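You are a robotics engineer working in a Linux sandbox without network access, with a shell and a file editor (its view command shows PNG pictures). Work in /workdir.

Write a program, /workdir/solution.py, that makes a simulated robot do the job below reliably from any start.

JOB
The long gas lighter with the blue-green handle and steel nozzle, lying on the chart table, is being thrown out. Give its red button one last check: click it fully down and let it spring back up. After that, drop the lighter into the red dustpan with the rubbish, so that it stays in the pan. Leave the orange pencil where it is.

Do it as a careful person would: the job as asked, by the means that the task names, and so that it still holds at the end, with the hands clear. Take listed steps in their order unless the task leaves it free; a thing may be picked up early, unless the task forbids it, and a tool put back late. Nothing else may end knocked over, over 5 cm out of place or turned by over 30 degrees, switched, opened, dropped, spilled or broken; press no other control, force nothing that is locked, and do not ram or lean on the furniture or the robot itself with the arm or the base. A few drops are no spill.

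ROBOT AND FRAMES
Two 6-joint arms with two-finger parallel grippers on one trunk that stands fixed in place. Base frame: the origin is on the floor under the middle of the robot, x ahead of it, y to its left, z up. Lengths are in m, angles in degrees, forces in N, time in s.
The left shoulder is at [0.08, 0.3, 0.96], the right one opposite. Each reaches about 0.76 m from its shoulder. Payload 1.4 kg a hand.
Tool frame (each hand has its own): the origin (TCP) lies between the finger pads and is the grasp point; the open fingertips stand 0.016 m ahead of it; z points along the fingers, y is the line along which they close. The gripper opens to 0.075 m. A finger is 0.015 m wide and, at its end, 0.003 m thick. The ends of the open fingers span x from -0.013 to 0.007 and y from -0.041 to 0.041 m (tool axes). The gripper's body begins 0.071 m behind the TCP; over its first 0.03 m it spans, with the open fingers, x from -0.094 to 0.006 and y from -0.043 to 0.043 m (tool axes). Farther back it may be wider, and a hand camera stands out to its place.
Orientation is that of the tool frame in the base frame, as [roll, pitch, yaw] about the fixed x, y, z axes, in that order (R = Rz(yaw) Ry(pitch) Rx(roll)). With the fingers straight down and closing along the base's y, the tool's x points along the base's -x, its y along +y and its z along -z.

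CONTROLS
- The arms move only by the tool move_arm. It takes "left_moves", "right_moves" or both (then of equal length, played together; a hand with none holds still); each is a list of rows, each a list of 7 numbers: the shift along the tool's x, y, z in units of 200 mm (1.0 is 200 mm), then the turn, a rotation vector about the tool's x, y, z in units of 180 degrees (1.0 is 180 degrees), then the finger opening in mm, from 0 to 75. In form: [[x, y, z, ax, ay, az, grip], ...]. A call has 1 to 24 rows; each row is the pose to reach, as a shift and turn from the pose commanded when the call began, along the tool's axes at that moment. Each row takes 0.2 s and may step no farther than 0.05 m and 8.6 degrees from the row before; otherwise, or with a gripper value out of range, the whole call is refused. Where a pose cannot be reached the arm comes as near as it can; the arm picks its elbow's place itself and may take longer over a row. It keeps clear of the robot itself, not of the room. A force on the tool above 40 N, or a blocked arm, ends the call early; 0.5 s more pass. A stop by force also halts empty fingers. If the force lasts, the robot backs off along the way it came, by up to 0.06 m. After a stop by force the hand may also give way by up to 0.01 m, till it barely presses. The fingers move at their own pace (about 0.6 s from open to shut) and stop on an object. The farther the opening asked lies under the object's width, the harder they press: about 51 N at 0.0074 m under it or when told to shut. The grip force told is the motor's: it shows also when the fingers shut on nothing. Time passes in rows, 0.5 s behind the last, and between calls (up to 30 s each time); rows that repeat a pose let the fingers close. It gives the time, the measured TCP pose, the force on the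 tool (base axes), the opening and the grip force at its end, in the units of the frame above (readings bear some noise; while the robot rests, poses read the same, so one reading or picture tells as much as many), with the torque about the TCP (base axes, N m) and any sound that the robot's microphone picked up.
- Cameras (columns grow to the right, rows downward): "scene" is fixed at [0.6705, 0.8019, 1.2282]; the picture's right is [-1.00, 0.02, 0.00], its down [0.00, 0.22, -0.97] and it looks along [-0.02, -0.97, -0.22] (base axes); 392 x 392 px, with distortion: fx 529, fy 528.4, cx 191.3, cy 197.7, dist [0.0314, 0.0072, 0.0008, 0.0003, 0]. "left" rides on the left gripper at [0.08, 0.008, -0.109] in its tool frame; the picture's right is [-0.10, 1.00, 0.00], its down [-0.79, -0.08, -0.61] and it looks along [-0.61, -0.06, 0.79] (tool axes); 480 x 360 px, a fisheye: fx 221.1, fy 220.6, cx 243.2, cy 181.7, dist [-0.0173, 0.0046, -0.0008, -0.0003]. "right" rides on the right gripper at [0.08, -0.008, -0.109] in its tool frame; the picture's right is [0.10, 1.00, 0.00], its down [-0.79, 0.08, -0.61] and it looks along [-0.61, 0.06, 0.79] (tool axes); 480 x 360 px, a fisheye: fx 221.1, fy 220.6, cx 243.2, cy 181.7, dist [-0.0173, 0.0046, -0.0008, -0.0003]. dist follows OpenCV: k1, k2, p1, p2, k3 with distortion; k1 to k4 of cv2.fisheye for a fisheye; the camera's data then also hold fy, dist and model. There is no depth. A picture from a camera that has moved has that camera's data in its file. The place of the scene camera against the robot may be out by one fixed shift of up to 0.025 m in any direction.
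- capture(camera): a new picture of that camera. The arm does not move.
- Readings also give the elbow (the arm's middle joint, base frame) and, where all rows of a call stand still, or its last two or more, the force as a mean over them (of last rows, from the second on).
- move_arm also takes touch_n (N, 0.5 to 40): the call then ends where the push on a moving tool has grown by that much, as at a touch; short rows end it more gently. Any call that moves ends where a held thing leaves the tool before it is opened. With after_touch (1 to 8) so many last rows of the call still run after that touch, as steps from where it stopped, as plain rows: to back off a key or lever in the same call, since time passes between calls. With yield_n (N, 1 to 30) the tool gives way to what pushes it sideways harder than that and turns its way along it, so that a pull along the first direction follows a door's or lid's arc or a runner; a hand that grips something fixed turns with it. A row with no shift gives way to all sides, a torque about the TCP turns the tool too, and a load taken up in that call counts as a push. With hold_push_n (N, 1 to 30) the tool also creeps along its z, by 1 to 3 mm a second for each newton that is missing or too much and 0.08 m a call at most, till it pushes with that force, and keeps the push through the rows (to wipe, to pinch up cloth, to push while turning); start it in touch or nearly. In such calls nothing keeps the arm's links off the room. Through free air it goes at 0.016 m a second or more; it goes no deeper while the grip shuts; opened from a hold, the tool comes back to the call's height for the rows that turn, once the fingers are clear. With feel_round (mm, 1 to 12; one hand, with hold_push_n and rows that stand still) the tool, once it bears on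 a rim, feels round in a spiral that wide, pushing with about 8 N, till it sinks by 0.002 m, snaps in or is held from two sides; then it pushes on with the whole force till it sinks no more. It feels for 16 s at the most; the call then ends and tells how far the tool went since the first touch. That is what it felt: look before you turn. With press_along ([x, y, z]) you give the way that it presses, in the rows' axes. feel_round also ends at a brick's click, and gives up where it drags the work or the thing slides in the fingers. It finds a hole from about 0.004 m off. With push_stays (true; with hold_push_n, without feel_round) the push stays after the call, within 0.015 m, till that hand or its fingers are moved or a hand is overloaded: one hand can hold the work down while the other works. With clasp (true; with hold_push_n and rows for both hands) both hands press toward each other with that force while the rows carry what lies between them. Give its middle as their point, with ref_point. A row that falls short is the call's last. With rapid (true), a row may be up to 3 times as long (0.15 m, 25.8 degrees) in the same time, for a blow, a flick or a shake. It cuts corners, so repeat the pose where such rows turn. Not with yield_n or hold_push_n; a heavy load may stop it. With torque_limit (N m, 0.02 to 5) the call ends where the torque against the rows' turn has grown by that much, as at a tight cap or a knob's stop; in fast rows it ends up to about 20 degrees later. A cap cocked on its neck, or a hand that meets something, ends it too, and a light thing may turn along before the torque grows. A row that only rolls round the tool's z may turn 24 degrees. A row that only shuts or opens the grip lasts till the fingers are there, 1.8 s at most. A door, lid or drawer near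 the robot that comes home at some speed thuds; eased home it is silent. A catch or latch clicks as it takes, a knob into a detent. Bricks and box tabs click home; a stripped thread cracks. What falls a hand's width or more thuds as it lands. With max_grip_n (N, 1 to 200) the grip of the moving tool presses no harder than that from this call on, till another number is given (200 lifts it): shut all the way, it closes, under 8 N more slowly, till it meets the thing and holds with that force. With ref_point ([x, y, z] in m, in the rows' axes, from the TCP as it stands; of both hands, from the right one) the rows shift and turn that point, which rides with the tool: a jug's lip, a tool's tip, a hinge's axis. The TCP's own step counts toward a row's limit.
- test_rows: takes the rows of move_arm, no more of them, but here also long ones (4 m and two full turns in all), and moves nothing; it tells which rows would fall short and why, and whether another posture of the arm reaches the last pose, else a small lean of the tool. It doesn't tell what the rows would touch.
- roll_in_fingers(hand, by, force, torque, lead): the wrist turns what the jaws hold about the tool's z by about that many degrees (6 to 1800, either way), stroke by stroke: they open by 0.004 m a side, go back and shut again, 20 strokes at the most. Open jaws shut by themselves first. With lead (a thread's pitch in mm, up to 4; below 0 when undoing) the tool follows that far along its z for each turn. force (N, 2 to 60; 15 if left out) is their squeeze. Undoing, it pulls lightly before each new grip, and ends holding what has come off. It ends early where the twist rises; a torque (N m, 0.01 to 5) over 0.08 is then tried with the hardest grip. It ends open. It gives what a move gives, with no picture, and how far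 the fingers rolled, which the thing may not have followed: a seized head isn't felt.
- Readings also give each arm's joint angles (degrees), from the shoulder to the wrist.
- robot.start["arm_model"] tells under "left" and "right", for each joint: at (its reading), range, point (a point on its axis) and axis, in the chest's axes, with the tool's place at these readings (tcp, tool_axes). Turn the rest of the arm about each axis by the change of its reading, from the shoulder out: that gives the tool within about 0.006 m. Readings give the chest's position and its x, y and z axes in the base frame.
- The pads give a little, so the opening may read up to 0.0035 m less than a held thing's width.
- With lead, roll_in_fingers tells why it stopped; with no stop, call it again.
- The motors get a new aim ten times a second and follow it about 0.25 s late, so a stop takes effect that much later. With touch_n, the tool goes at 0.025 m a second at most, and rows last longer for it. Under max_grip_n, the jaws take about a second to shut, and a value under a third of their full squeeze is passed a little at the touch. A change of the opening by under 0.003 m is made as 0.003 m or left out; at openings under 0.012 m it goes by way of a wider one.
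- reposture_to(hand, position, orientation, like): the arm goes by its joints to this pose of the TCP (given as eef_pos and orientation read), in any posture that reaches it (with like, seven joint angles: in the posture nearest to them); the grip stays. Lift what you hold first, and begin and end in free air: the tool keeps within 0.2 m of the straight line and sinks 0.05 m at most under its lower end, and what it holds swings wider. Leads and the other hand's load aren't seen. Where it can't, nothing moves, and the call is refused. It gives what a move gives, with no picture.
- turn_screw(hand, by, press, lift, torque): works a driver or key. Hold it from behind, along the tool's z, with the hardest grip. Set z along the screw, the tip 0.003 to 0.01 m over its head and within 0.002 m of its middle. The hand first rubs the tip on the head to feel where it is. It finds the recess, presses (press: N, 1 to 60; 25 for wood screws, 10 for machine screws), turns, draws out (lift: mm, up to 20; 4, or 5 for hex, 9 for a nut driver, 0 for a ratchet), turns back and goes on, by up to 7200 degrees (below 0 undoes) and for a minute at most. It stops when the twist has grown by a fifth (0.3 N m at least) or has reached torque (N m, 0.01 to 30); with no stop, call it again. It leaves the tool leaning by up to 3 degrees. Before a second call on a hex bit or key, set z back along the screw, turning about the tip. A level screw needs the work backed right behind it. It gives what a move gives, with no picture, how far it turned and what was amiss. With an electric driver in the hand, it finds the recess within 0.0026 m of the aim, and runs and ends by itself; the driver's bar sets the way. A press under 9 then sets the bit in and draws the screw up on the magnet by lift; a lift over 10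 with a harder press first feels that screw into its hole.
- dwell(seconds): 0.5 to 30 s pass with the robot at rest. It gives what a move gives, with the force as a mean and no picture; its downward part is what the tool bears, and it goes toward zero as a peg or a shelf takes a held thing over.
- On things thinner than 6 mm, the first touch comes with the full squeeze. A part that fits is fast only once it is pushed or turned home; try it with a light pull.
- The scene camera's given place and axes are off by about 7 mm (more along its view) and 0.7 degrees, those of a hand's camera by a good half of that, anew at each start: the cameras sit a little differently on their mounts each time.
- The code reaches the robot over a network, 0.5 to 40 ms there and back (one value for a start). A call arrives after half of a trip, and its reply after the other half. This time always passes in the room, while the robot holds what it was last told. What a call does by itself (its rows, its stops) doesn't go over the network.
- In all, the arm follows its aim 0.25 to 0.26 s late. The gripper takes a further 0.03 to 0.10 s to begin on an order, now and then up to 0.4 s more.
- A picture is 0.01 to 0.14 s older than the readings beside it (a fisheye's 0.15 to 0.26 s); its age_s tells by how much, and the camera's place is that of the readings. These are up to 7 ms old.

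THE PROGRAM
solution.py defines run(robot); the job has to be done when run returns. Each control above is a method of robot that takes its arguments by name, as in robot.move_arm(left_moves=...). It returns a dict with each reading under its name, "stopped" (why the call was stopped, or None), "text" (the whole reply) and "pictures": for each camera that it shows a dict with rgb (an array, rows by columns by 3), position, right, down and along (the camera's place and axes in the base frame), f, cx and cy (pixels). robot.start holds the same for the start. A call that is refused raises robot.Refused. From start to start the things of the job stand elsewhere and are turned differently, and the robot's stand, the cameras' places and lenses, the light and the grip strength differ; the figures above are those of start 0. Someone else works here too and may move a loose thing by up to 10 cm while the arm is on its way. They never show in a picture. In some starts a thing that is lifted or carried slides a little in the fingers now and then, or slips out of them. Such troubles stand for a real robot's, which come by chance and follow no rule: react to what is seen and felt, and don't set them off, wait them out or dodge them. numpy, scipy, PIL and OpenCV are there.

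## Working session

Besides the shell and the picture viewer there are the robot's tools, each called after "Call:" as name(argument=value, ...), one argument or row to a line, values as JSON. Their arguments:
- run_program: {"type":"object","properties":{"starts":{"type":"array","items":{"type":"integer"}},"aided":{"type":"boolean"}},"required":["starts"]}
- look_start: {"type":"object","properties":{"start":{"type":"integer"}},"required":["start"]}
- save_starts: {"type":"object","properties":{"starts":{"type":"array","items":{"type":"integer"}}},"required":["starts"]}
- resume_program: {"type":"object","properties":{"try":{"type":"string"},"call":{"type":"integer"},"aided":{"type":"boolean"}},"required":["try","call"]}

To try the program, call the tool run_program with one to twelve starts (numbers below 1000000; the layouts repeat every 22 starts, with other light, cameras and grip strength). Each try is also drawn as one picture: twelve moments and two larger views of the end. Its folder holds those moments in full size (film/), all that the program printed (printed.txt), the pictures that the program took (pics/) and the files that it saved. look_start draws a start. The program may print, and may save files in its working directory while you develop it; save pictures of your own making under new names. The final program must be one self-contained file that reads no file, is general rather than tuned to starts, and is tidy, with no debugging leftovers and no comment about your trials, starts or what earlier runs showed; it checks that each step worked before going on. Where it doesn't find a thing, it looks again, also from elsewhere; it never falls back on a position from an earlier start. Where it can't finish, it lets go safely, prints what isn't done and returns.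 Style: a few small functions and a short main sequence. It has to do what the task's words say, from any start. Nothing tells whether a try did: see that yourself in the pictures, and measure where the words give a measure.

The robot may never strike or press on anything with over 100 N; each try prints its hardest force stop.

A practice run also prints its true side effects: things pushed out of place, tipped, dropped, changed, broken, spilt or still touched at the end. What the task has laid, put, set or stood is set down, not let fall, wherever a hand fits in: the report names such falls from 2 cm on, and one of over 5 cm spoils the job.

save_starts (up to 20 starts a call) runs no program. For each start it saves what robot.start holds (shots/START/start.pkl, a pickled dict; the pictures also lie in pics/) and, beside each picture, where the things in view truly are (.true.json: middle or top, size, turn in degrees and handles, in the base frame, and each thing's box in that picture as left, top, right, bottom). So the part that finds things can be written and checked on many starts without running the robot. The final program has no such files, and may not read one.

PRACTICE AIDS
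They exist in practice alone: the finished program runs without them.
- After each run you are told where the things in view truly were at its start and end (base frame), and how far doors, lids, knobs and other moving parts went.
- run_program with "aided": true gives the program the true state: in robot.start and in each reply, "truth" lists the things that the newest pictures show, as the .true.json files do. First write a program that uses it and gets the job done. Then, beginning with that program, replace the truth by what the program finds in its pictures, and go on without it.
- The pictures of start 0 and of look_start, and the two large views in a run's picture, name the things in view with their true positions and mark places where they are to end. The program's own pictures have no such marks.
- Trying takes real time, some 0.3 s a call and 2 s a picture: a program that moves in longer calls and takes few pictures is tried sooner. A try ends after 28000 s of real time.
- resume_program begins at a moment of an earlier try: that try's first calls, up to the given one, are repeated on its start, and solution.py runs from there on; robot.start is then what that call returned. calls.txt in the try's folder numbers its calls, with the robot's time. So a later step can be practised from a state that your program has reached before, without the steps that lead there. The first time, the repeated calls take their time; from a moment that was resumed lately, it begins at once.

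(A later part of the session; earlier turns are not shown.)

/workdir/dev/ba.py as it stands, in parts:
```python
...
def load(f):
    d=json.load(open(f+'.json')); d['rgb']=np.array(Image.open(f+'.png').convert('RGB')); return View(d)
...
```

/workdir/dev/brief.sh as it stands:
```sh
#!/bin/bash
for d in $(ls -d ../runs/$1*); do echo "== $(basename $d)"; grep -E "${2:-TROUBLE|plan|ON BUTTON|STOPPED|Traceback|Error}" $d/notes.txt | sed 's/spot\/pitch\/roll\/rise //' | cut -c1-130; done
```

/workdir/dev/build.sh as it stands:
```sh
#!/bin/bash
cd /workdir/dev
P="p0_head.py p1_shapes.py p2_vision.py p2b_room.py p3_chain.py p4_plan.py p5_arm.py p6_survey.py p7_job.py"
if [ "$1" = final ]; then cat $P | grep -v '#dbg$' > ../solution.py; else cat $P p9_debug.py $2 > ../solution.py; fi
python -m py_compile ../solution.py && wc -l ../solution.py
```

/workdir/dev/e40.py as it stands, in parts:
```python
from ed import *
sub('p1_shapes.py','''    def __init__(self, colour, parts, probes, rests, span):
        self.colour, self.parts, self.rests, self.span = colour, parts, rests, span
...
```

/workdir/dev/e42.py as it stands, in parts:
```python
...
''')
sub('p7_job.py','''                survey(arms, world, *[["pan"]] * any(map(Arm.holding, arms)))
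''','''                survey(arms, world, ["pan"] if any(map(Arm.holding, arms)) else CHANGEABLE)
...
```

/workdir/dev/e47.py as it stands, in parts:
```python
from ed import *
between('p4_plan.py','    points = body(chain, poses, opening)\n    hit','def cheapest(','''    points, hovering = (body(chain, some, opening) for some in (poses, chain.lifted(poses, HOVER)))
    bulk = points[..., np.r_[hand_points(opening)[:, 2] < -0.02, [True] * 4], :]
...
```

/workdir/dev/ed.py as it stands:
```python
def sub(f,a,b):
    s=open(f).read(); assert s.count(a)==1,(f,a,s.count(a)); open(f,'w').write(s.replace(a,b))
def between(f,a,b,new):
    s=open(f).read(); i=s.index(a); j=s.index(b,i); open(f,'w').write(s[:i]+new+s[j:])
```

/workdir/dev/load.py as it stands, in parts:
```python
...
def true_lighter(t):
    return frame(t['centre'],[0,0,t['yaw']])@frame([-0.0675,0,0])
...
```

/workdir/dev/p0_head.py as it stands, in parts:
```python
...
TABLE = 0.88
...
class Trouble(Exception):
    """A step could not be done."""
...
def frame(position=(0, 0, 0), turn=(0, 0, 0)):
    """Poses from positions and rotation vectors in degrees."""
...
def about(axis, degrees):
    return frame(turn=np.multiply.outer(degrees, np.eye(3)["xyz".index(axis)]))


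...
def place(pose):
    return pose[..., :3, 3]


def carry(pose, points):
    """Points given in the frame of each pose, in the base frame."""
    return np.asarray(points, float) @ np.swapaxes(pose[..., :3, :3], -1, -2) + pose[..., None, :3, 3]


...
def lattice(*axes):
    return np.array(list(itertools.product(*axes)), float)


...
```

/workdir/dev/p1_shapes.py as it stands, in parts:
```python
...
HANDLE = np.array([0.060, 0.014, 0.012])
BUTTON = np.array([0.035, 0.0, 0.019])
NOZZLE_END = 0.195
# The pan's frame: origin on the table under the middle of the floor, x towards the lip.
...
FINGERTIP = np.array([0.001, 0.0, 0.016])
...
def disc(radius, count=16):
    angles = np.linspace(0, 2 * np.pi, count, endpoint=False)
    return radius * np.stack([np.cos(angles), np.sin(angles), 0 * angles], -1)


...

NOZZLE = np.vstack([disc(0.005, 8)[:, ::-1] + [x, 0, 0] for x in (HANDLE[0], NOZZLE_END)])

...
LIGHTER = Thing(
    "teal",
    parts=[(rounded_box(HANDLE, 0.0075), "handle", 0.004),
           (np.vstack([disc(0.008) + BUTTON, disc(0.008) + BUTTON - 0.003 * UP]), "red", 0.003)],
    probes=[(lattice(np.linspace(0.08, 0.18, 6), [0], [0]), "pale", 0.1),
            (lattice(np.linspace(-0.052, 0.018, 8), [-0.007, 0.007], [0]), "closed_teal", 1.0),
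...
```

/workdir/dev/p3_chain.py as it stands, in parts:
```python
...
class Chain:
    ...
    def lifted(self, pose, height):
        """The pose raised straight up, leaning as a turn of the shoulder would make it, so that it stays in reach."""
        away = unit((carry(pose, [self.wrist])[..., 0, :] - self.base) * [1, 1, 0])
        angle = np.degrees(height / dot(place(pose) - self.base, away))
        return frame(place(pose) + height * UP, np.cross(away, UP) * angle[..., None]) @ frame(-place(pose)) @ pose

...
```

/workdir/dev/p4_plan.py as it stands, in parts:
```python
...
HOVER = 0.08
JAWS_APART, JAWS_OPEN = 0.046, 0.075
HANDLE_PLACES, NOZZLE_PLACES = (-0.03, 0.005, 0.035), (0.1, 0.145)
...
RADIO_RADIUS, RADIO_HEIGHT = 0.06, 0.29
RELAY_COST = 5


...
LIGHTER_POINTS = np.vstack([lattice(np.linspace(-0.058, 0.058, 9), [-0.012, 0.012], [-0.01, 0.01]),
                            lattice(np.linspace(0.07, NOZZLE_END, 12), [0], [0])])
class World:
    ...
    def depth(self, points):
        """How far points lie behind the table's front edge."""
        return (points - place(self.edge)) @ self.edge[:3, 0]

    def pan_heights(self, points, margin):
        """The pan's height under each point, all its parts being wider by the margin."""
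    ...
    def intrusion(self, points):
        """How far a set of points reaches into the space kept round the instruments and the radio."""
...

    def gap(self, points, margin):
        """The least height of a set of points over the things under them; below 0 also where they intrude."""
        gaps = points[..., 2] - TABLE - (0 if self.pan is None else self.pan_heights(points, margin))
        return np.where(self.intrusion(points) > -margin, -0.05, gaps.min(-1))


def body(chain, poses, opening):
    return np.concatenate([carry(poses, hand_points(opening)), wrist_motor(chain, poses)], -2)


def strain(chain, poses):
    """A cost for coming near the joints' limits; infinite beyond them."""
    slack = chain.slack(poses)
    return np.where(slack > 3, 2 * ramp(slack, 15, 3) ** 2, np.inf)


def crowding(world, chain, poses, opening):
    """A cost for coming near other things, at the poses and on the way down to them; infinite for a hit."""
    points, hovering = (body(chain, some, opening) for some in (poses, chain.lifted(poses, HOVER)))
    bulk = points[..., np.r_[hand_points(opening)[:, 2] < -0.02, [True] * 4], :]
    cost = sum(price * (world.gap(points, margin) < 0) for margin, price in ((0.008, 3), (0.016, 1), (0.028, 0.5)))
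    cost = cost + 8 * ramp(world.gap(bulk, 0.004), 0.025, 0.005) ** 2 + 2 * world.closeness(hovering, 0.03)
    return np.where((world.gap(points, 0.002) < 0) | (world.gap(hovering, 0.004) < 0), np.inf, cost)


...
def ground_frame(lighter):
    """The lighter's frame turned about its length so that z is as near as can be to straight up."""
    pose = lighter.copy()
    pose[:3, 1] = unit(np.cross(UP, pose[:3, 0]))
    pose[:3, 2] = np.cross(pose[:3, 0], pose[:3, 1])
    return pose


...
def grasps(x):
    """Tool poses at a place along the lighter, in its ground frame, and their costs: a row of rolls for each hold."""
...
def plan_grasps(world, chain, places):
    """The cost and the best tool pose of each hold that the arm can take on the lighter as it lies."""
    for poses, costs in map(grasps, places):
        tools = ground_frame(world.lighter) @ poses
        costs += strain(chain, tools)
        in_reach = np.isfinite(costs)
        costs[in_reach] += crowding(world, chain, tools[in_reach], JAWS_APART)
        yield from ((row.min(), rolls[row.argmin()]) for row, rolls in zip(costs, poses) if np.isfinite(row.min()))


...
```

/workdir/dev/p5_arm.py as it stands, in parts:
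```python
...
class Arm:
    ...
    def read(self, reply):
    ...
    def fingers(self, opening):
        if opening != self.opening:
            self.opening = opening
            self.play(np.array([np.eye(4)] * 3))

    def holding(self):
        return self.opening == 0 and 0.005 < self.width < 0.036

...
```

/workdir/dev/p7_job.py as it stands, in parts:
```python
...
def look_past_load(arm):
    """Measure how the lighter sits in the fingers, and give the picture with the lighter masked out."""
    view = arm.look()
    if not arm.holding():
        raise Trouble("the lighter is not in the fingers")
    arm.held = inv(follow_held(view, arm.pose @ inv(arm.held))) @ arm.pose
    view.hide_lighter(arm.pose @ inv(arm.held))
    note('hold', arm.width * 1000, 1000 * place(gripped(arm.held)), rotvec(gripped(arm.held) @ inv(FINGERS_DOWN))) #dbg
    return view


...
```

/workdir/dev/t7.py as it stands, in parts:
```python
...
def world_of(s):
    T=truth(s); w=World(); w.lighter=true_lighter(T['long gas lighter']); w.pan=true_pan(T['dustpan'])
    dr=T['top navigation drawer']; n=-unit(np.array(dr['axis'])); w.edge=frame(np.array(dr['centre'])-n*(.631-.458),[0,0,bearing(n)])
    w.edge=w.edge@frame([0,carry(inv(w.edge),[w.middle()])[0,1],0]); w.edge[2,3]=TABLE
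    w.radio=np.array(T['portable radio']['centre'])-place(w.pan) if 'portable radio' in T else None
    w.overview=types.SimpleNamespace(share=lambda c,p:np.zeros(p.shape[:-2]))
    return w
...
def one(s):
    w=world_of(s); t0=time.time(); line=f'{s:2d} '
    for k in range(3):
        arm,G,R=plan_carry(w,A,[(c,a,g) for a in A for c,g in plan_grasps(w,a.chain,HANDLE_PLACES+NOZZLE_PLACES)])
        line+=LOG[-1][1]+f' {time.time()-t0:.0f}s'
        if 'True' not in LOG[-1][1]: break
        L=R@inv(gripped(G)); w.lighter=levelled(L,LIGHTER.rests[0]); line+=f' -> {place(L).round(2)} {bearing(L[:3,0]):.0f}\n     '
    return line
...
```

```bash
cd /workdir/dev; ./brief.sh 023 'TROUBLE|plan|STOPPED|Traceback|Error|^hold|^held|^pan|in pan' | cut -c1-120 | sed -n '/159/,/201/p'; python - <<'E'
exec(open('load.py').read())
import pickle
L=pickle.load(open('../runs/023_start159/log.pkl','rb')); last=None
for i,e in enumerate(L):
    if e[0]=='read':
        T={t['name'][:4]:t for t in e[2].get('truth',[])}
        if 'dust' in T:
            c=(tuple(T['dust']['centre']),T['dust']['yaw'])
            if c!=last: print(i,e[2]['time'],c,'lighter',T.get('long',{}).get('centre'),T.get('long',{}).get('yaw'),T.get('long',{}).get('tilt'))
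            last=c
E
```

```text
== 023_start159
in pan [  28.8  -63.8 -190.3] [246.8 255.1 266.4]
in pan [  29.8  -62.8 -189.2] [246.2 255.  267. ]
in pan [  29.7  -62.9 -189.4] [246.5 255.  266.5]
in pan [  30.5  -62.1 -188.5] [247.1 255.8 267.5]
in pan [  29.2  -63.4 -189.9] [242.5 250.6 261.7]
PRESS plan left 1.24 tilt 12.00 yaw 60.00
CARRY plan left True 20.26 2.00 (18.20 0.00 0.00 0.00) tilts 36.58 36.00 x 9.11 roll -7.00
TROUBLE the lighter is not in the fingers
in pan [  36.4  -47.5 -162.2] [265.  225.  170.4]
CARRY plan left True 23.55 4.68 (18.90 0.00 0.00 0.00) tilts 36.58 36.00 x 9.11 roll -7.00
held 0.69 0.36 0.53 [ 0.9  3.  -2.2] [ 1.3 -2.5  1.2]
hold 23.40 [ 8.7 -0.   7. ] [ 57.3   0.  170.7]
CARRY plan left True 18.38 0 (18.40 0.00 0.00 0.00) tilts 37.09 37.09 x 8.75 roll -0.00
STOPPED stopped in row 2 (left hand): the held thing left the tool; the commanded pose is now the measured one
TROUBLE the left arm was stopped (stopped in row 2 (left hand): the held thing left the tool; the commanded pose is now 
in pan [  74.5  -13.8 -134.3] [200.6 171.3 131.3]
CARRY plan left True 82.45 63.41 (18.90 0.00 0.00 0.00) tilts 48.49 36.00 x 39.11 roll -35.00
TROUBLE the fingers missed the handle
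in pan [ 101.2    9.4 -116. ] [154.  139.2 118.9]
CARRY plan left False 33.10 15.53 (7.80 -20.00 -50.00 26.00) tilts 36.00 46.39 x 104.11 roll 0.00
held 0.67 0.25 0.00 [ -7.1 -10.1   1.3] [0.  1.  0.5]
hold 17.50 [109.2  -0.   17.5] [ 57.2   0.  170.7]
CARRY plan left False 12.55 0 (4.00 -10.00 -40.00 28.00) tilts 37.07 45.04 x 109.24 roll -0.00
held 0.80 0.43 0.00 [ 0.8 -4.8 -1.7] [-0.3 -5.8  1.6]
hold 18.20 [109.   -0.   19.6] [ 59.2   0.  170. ]
in pan [ 65.3  11.5 -62. ] [-66.2   7.9 109.1]
TROUBLE the pan is not where it was
CARRY plan left False 3.06 0 (2.50 0.00 30.00 5.00) tilts 38.43 47.28 x 108.96 roll -0.00
STOPPED stopped in row 5 (left hand): the arm was blocked (hand on something outside); the commanded pose is now the mea
TROUBLE the left arm was stopped (stopped in row 5 (left hand): the arm was blocked (hand on something outside); the com
in pan [142.1  49.1 -77.8] [234.9 237.5 241.1]
CARRY plan left True 9.51 0.93 (8.60 0.00 0.00 0.00) tilts 27.00 27.00 x 8.18 roll 0.00
TROUBLE the lighter is not in the fingers
in pan [143.7  60.2 -53.9] [222.1 263.  318.7]
CARRY plan left True 9.48 0.93 (8.50 0.00 0.00 0.00) tilts 27.00 27.00 x 8.18 roll 0.00
held 0.76 0.54 0.68 [1.4 0.3 0.1] [-0.8  0.4 -0.1]
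hold 23.40 [ 7.1 -0.  10.1] [ 42.6   0.  174.9]
CARRY plan left False 9.95 0 (3.00 10.00 -40.00 35.00) tilts 27.36 53.83 x 7.13 roll -0.00
held 0.78 0.61 0.47 [0.4 5.5 0.2] [-0.1 -0.7  6.1]
hold 23.20 [ 5.1 -0.  16.2] [ 33.2   0.  176.9]
in pan [-26.6  41.4 134.4] [-40.   21.3 105. ]
pan 0.85 0.21 [ -1.3 -10.2   7.4] [-1.5 -0.7 -0.8]
in pan [-26.2  44.9 141.9] [-39.8  15.1  90. ]
in pan [-26.5  54.6 165.4] [-53.6  -8.1  54. ]
== 023_start201
0 0.0 ((0.576, 0.488, 0.912), 62.0) lighter [0.343, 0.589, 0.892] -123.0 0
375 246.2 ((0.577, 0.502, 0.917), 68.0) lighter [0.474, 0.601, 0.895] -108.0 92
376 247.6 ((0.56, 0.494, 0.929), 68.0) lighter [0.456, 0.594, 0.909] -108.0 91
378 248.6 ((0.56, 0.495, 0.929), 68.0) lighter [0.456, 0.594, 0.909] -108.0 91
385 263.5 ((0.548, 0.489, 1.005), 68.0) lighter [0.447, 0.59, 0.981] -108.0 95
387 265.8 ((0.446, 0.488, 0.972), 21.0) lighter [0.454, 0.622, 1.03] -156.0 58
389 267.4 ((0.527, 0.424, 0.974), -1.0) lighter [0.584, 0.545, 1.033] -177.0 57
391 268.1 ((0.529, 0.413, 0.97), -1.0) lighter [0.586, 0.536, 1.024] -177.0 59
401 273.9 ((0.53, 0.413, 0.97), -1.0) lighter [0.587, 0.536, 1.023] -177.0 59
411 277.7 ((0.53, 0.412, 0.97), -1.0) lighter [0.587, 0.536, 1.023] -177.0 59
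432 289.7 ((0.605, 0.339, 0.948), 62.0) lighter [0.511, 0.45, 0.96] -114.0 87
435 291.2 ((0.612, 0.409, 0.941), 92.0) lighter [0.448, 0.501, 0.902] -82.0 170
439 292.4 ((0.639, 0.424, 0.912), 95.0) lighter [0.398, 0.495, 0.894] -87.0 90
```

View /workdir/runs/023_start159/film.png

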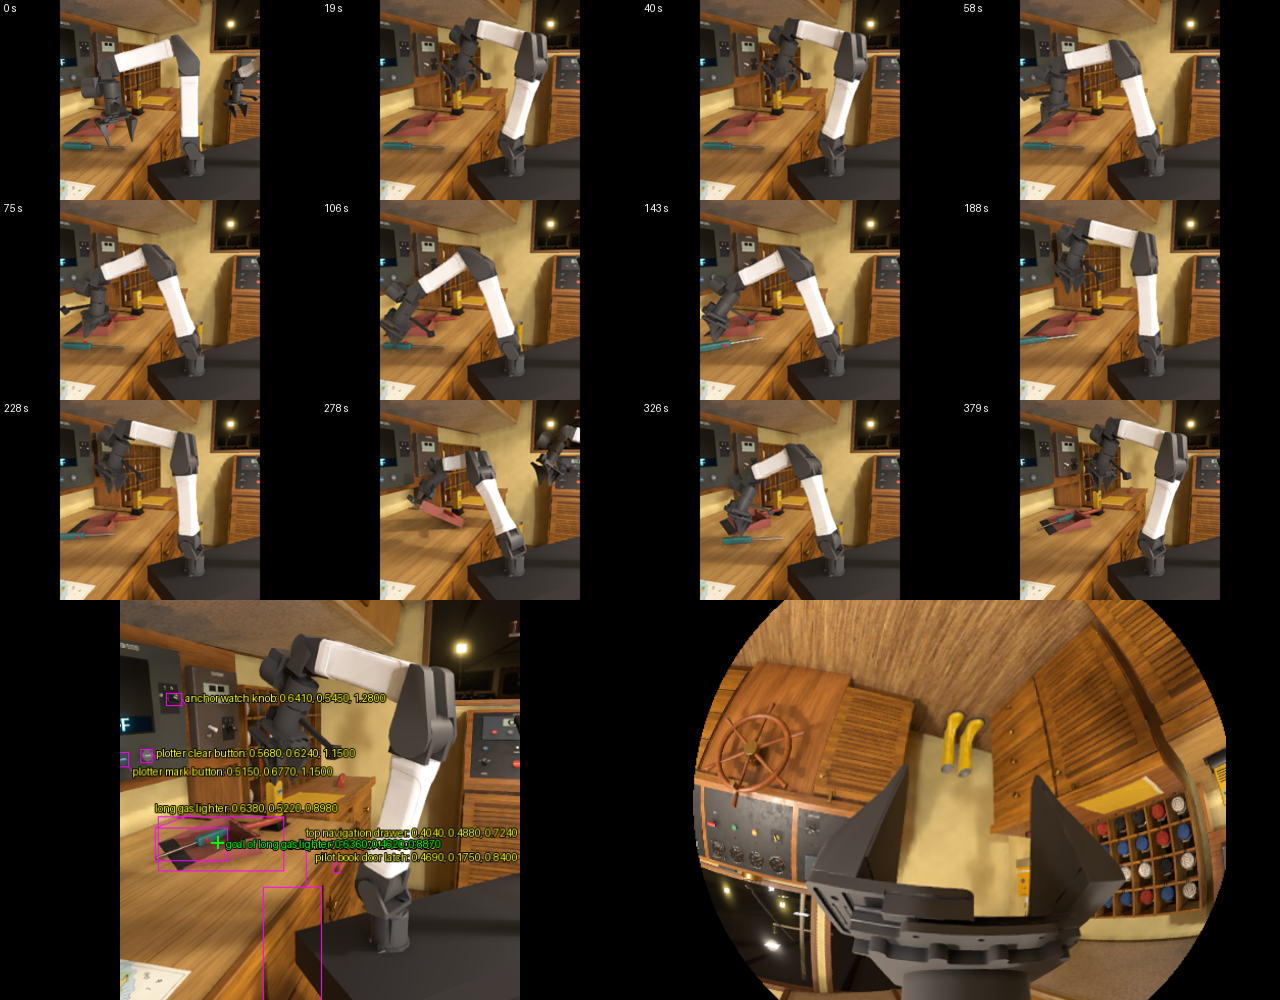

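```bash
cd /workdir/dev; grep -h "^hold" ../runs/0{09,1,2}*/notes.txt | awk '{gsub(/\[/,""); print int($2), ($3>70?"nozzle":"handle")}' | sort -k2,2 -k1,1n | uniq -c | tr '\n' ';'; echo; sed -n 1,14p t7.py | cut -c1-220; python - <<'E'
exec(open('load.py').read())
import pickle
L=pickle.load(open('../runs/023_start159/log.pkl','rb')); last=None
for i,e in enumerate(L[:380]):
    if e[0]=='read':
        T={t['name'][:4]:t for t in e[2].get('truth',[])}
        if 'long' in T:
            c=(tuple(T['long']['centre']),T['long']['yaw'],T['long']['tilt'])
            if c!=last: print(i,e[2]['time'],c,e[2]['left_gripper_width'],e[2]['left_eef_pos'])
            last=c
E
```

```text
     21 23 handle;      1 26 handle;    153 27 handle;      2 28 handle;      1 35 handle;      4 8 nozzle;      1 17 nozzle;      1 18 nozzle;
exec(open('load.py').read())
import multiprocessing as mp, types
def world_of(s):
    T=truth(s); w=World(); w.lighter=true_lighter(T['long gas lighter']); w.pan=true_pan(T['dustpan'])
    dr=T['top navigation drawer']; n=-unit(np.array(dr['axis'])); w.edge=frame(np.array(dr['centre'])-n*(.631-.458),[0,0,bearing(n)])
    w.edge=w.edge@frame([0,carry(inv(w.edge),[w.middle()])[0,1],0]); w.edge[2,3]=TABLE
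    w.radio=np.array(T['portable radio']['centre'])-place(w.pan) if 'portable radio' in T else None
    w.overview=types.SimpleNamespace(share=lambda c,p:np.zeros(p.shape[:-2]))
    return w
d=start(0); A=[types.SimpleNamespace(name=h,chain=Chain(d['arm_model'][h],np.array(d['chest position']))) for h in('left','right')]
def one(s):
    w=world_of(s); t0=time.time(); line=f'{s:2d} '
    for k in range(3):
        arm,G,R=plan_carry(w,A,[(c,a,g) for a in A for c,g in plan_grasps(w,a.chain,HANDLE_PLACES+NOZZLE_PLACES)])
0 0.0 ((0.343, 0.589, 0.892), -123.0, 0) 0.075 [0.1593, 0.5332, 0.9813]
131 65.4 ((0.343, 0.59, 0.892), -123.0, 0) 0.0 [0.3569, 0.623, 0.933]
185 109.1 ((0.343, 0.59, 0.894), -124.0, 8) 0.0275 [0.3731, 0.6462, 0.9087]
186 110.2 ((0.36, 0.589, 0.897), -111.0, 82) 0.0282 [0.3725, 0.6449, 0.947]
188 111.2 ((0.376, 0.589, 0.894), -93.0, 90) 0.0 [0.3727, 0.6448, 0.9471]
243 148.1 ((0.376, 0.589, 0.895), -93.0, 96) 0.0234 [0.3756, 0.6561, 0.9085]
244 149.4 ((0.375, 0.588, 0.924), -93.0, 99) 0.0234 [0.374, 0.6541, 0.9411]
253 165.6 ((0.441, 0.595, 0.892), -100.0, 0) 0.0 [0.3739, 0.654, 1.0067]
292 197.3 ((0.443, 0.596, 0.892), -100.0, 0) 0.0457 [0.4379, 0.6321, 0.9306]
311 202.0 ((0.443, 0.596, 0.892), -99.0, 0) 0.0457 [0.4412, 0.6321, 0.9183]
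315 203.1 ((0.475, 0.6, 0.894), -109.0, 90) 0.0 [0.4452, 0.6349, 0.9236]
375 246.2 ((0.474, 0.601, 0.895), -108.0, 92) 0.0175 [0.4666, 0.58, 0.9062]
376 247.6 ((0.456, 0.594, 0.909), -108.0, 91) 0.0175 [0.4501, 0.572, 0.923]
```

```bash
cd /workdir/dev; python - <<'E'
from ed import *
sub('p4_plan.py','''    for poses, costs in map(grasps, places):
        tools = ground_frame(world.lighter) @ poses
        costs += strain(chain, tools)
''','''    between_jaws = lattice([-0.005, 0.007], np.linspace(-0.5, 0.5, 9) * JAWS_APART, [FINGERTIP[2]])
    for poses, costs in map(grasps, places):
        tools = ground_frame(world.lighter) @ poses
        costs += np.where(world.gap(carry(tools, between_jaws), 0.004) < 0, np.inf, strain(chain, tools))
''')
sub('p7_job.py','''    if not arm.holding():
        arm.fingers(JAWS_APART)
        raise Trouble("the fingers missed the handle")
''','''    if not arm.holding() or (offset[0, 3] > HANDLE[0] and arm.width > NOZZLE_WIDTH + 0.002):
        arm.fingers(JAWS_APART)
        raise Trouble("the fingers have not shut on the lighter alone")
''')
sub('p1_shapes.py','NOZZLE_END = 0.195','NOZZLE_END, NOZZLE_WIDTH = 0.195, 0.01')
sub('p1_shapes.py','disc(0.005, 8)','disc(NOZZLE_WIDTH / 2, 8)')
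E
cat > t50.py <<'E'
exec(open('t7.py').read().split("def one(s)")[0])
def why(w,chain):
    for x in HANDLE_PLACES+NOZZLE_PLACES:
        poses,costs=grasps(x); tools=ground_frame(w.lighter)@poses; ok=costs<12
        reach=np.isfinite(strain(chain,tools))&ok
        P=body(chain,tools[reach],JAWS_APART); H=body(chain,chain.lifted(tools[reach],HOVER),JAWS_APART)
        pan=(P[...,2]-TABLE-w.pan_heights(P,0.002)).min(-1)>0
        print('  x',x,'of',ok.sum(),'reach',reach.sum(),'panfree',pan.sum(),'intrusion',np.sort((1000*w.intrusion(P)[pan]).round())[:4],'hover',np.sort((1000*w.intrusion(H)[pan]).round())[:4])
for c,yaw,k in (((0.441,0.595),-100,0),((0.475,0.6),-109,1)):
    w=world_of(5); w.lighter=true_lighter(dict(centre=[*c,TABLE],yaw=yaw))@LIGHTER.rests[k]
    print('depth',w.depth(place(w.lighter)),[ (round(c,1),round(g[0,3],3)) for c,g in plan_grasps(w,A[0].chain,HANDLE_PLACES+NOZZLE_PLACES)]); why(w,A[0].chain)
E
python t50.py
```

```text
depth 0.3301161394803697 [(np.float64(62.7), np.float64(0.009)), (np.float64(6.8), np.float64(0.039)), (np.float64(29.1), np.float64(0.038))]
  x -0.03 of 118 reach 9 panfree 9 intrusion [31. 32. 39. 39.] hover [37. 39. 41. 44.]
  x 0.005 of 126 reach 15 panfree 13 intrusion [-9.  5. 13. 19.] hover [ 9. 17. 23. 25.]
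  x 0.035 of 126 reach 21 panfree 20 intrusion [-24. -19. -11.  -4.] hover [-17.  -9.  -2.  -1.]
  x 0.1 of 18 reach 9 panfree 0 intrusion [] hover []
  x 0.145 of 0 reach 0 panfree 0 intrusion [] hover []
depth 0.3630691390823319 []
  x -0.03 of 118 reach 4 panfree 4 intrusion [44. 46. 47. 57.] hover [57. 60. 60. 66.]
  x 0.005 of 126 reach 9 panfree 7 intrusion [26. 38. 41. 42.] hover [39. 42. 44. 47.]
  x 0.035 of 126 reach 15 panfree 0 intrusion [] hover []
  x 0.1 of 18 reach 9 panfree 9 intrusion [-31. -23. -12.  -8.] hover [-30. -23. -17. -15.]
  x 0.145 of 0 reach 0 panfree 0 intrusion [] hover []
```

```bash
cd /workdir/dev; python - <<'E'
from ed import *
between('p4_plan.py','    def gap(self','def body(','''    def gap(self, points, margin, leeway=0):
        """The least height of a set of points over the things under them; below 0 also where they intrude."""
        gaps = points[..., 2] - TABLE - (0 if self.pan is None else self.pan_heights(points, margin))
        return np.where(self.intrusion(points) > leeway - margin, -0.05, gaps.min(-1))


''')
sub('p4_plan.py','''    return np.where((world.gap(points, 0.002) < 0) | (world.gap(hovering, 0.004) < 0), np.inf, cost)
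''','''    hit = (world.gap(points, 0.002, LEEWAY) < 0) | (world.gap(hovering, 0.004, LEEWAY) < 0)
    return np.where(hit, np.inf, cost + 10 * (world.intrusion(hovering) > -0.004))
''')
sub('p4_plan.py','RELAY_COST = 5\n','LEEWAY = 0.02  # how much of the space kept round them may be used where there is no other way\nRELAY_COST = 5\n')
E
python t40.py > /tmp/t40_c.txt; diff /tmp/t40_b.txt /tmp/t40_c.txt; python t50.py | grep depth
cat > t51.py <<'E'
exec(open('t7.py').read().split("def one(s)")[0])
def one(k):
    rng=np.random.default_rng(k); s=k%22; w=world_of(s)
    for _ in range(99):
        a=rng.uniform(0,6.3); r=rng.uniform(.03,.12)
        L=frame([r*np.cos(a),r*np.sin(a),0])@w.lighter@about('z',rng.normal(0,20)); P=carry(L,LIGHTER_POINTS)
        if w.gap(P,0.002,1)>0 and w.depth(P).min()>0.01 and w.depth(P).max()<0.45: break
    w.lighter=L
    o=[(c,a,g) for a in A for c,g in plan_grasps(w,a.chain,HANDLE_PLACES+NOZZLE_PLACES)]
    if not o: return s,99,0,0,w.depth(place(L))
    c,a,g=min(o,key=lambda x:x[0]); return s,c,g[0,3],np.degrees(np.arcsin(g[2,1])),w.depth(place(L))
if __name__=='__main__':
    with mp.Pool(2) as P: R=np.array(P.map(one,range(880)))
    print('none',(R[:,1]==99).mean(),'roll>25',(abs(R[:,3])>25).mean(),'nozzle',(R[:,2]>.06).mean(),'cost>12',(R[:,1]>12).mean())
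    print(R[(R[:,1]==99)|(abs(R[:,3])>25)][:,[0,1,4]].round(2).tolist())
E
python t51.py
```

```text
depth 0.3301161394803697 [(np.float64(26.0), np.float64(0.009)), (np.float64(54.2), np.float64(0.008)), (np.float64(6.8), np.float64(0.039)), (np.float64(24.6), np.float64(0.038)), (np.float64(37.5), np.float64(0.037)), (np.float64(38.0), np.float64(0.036))]
depth 0.3630691390823319 [(np.float64(47.2), np.float64(0.039))]
none 0.0011363636363636363 roll>25 0.010227272727272727 nozzle 0.04772727272727273 cost>12 0.028409090909090908
[[3.0, 58.79, 0.11], [4.0, 58.79, 0.21], [4.0, 58.79, 0.22], [3.0, 27.79, 0.2], [3.0, 25.68, 0.19], [3.0, 25.52, 0.12], [16.0, 99.0, 0.29], [3.0, 25.52, 0.11], [3.0, 58.79, 0.13], [10.0, 25.91, 0.28]]
```

```bash
cd /workdir/dev; ./build.sh
```

```text
1303 ../solution.py
```

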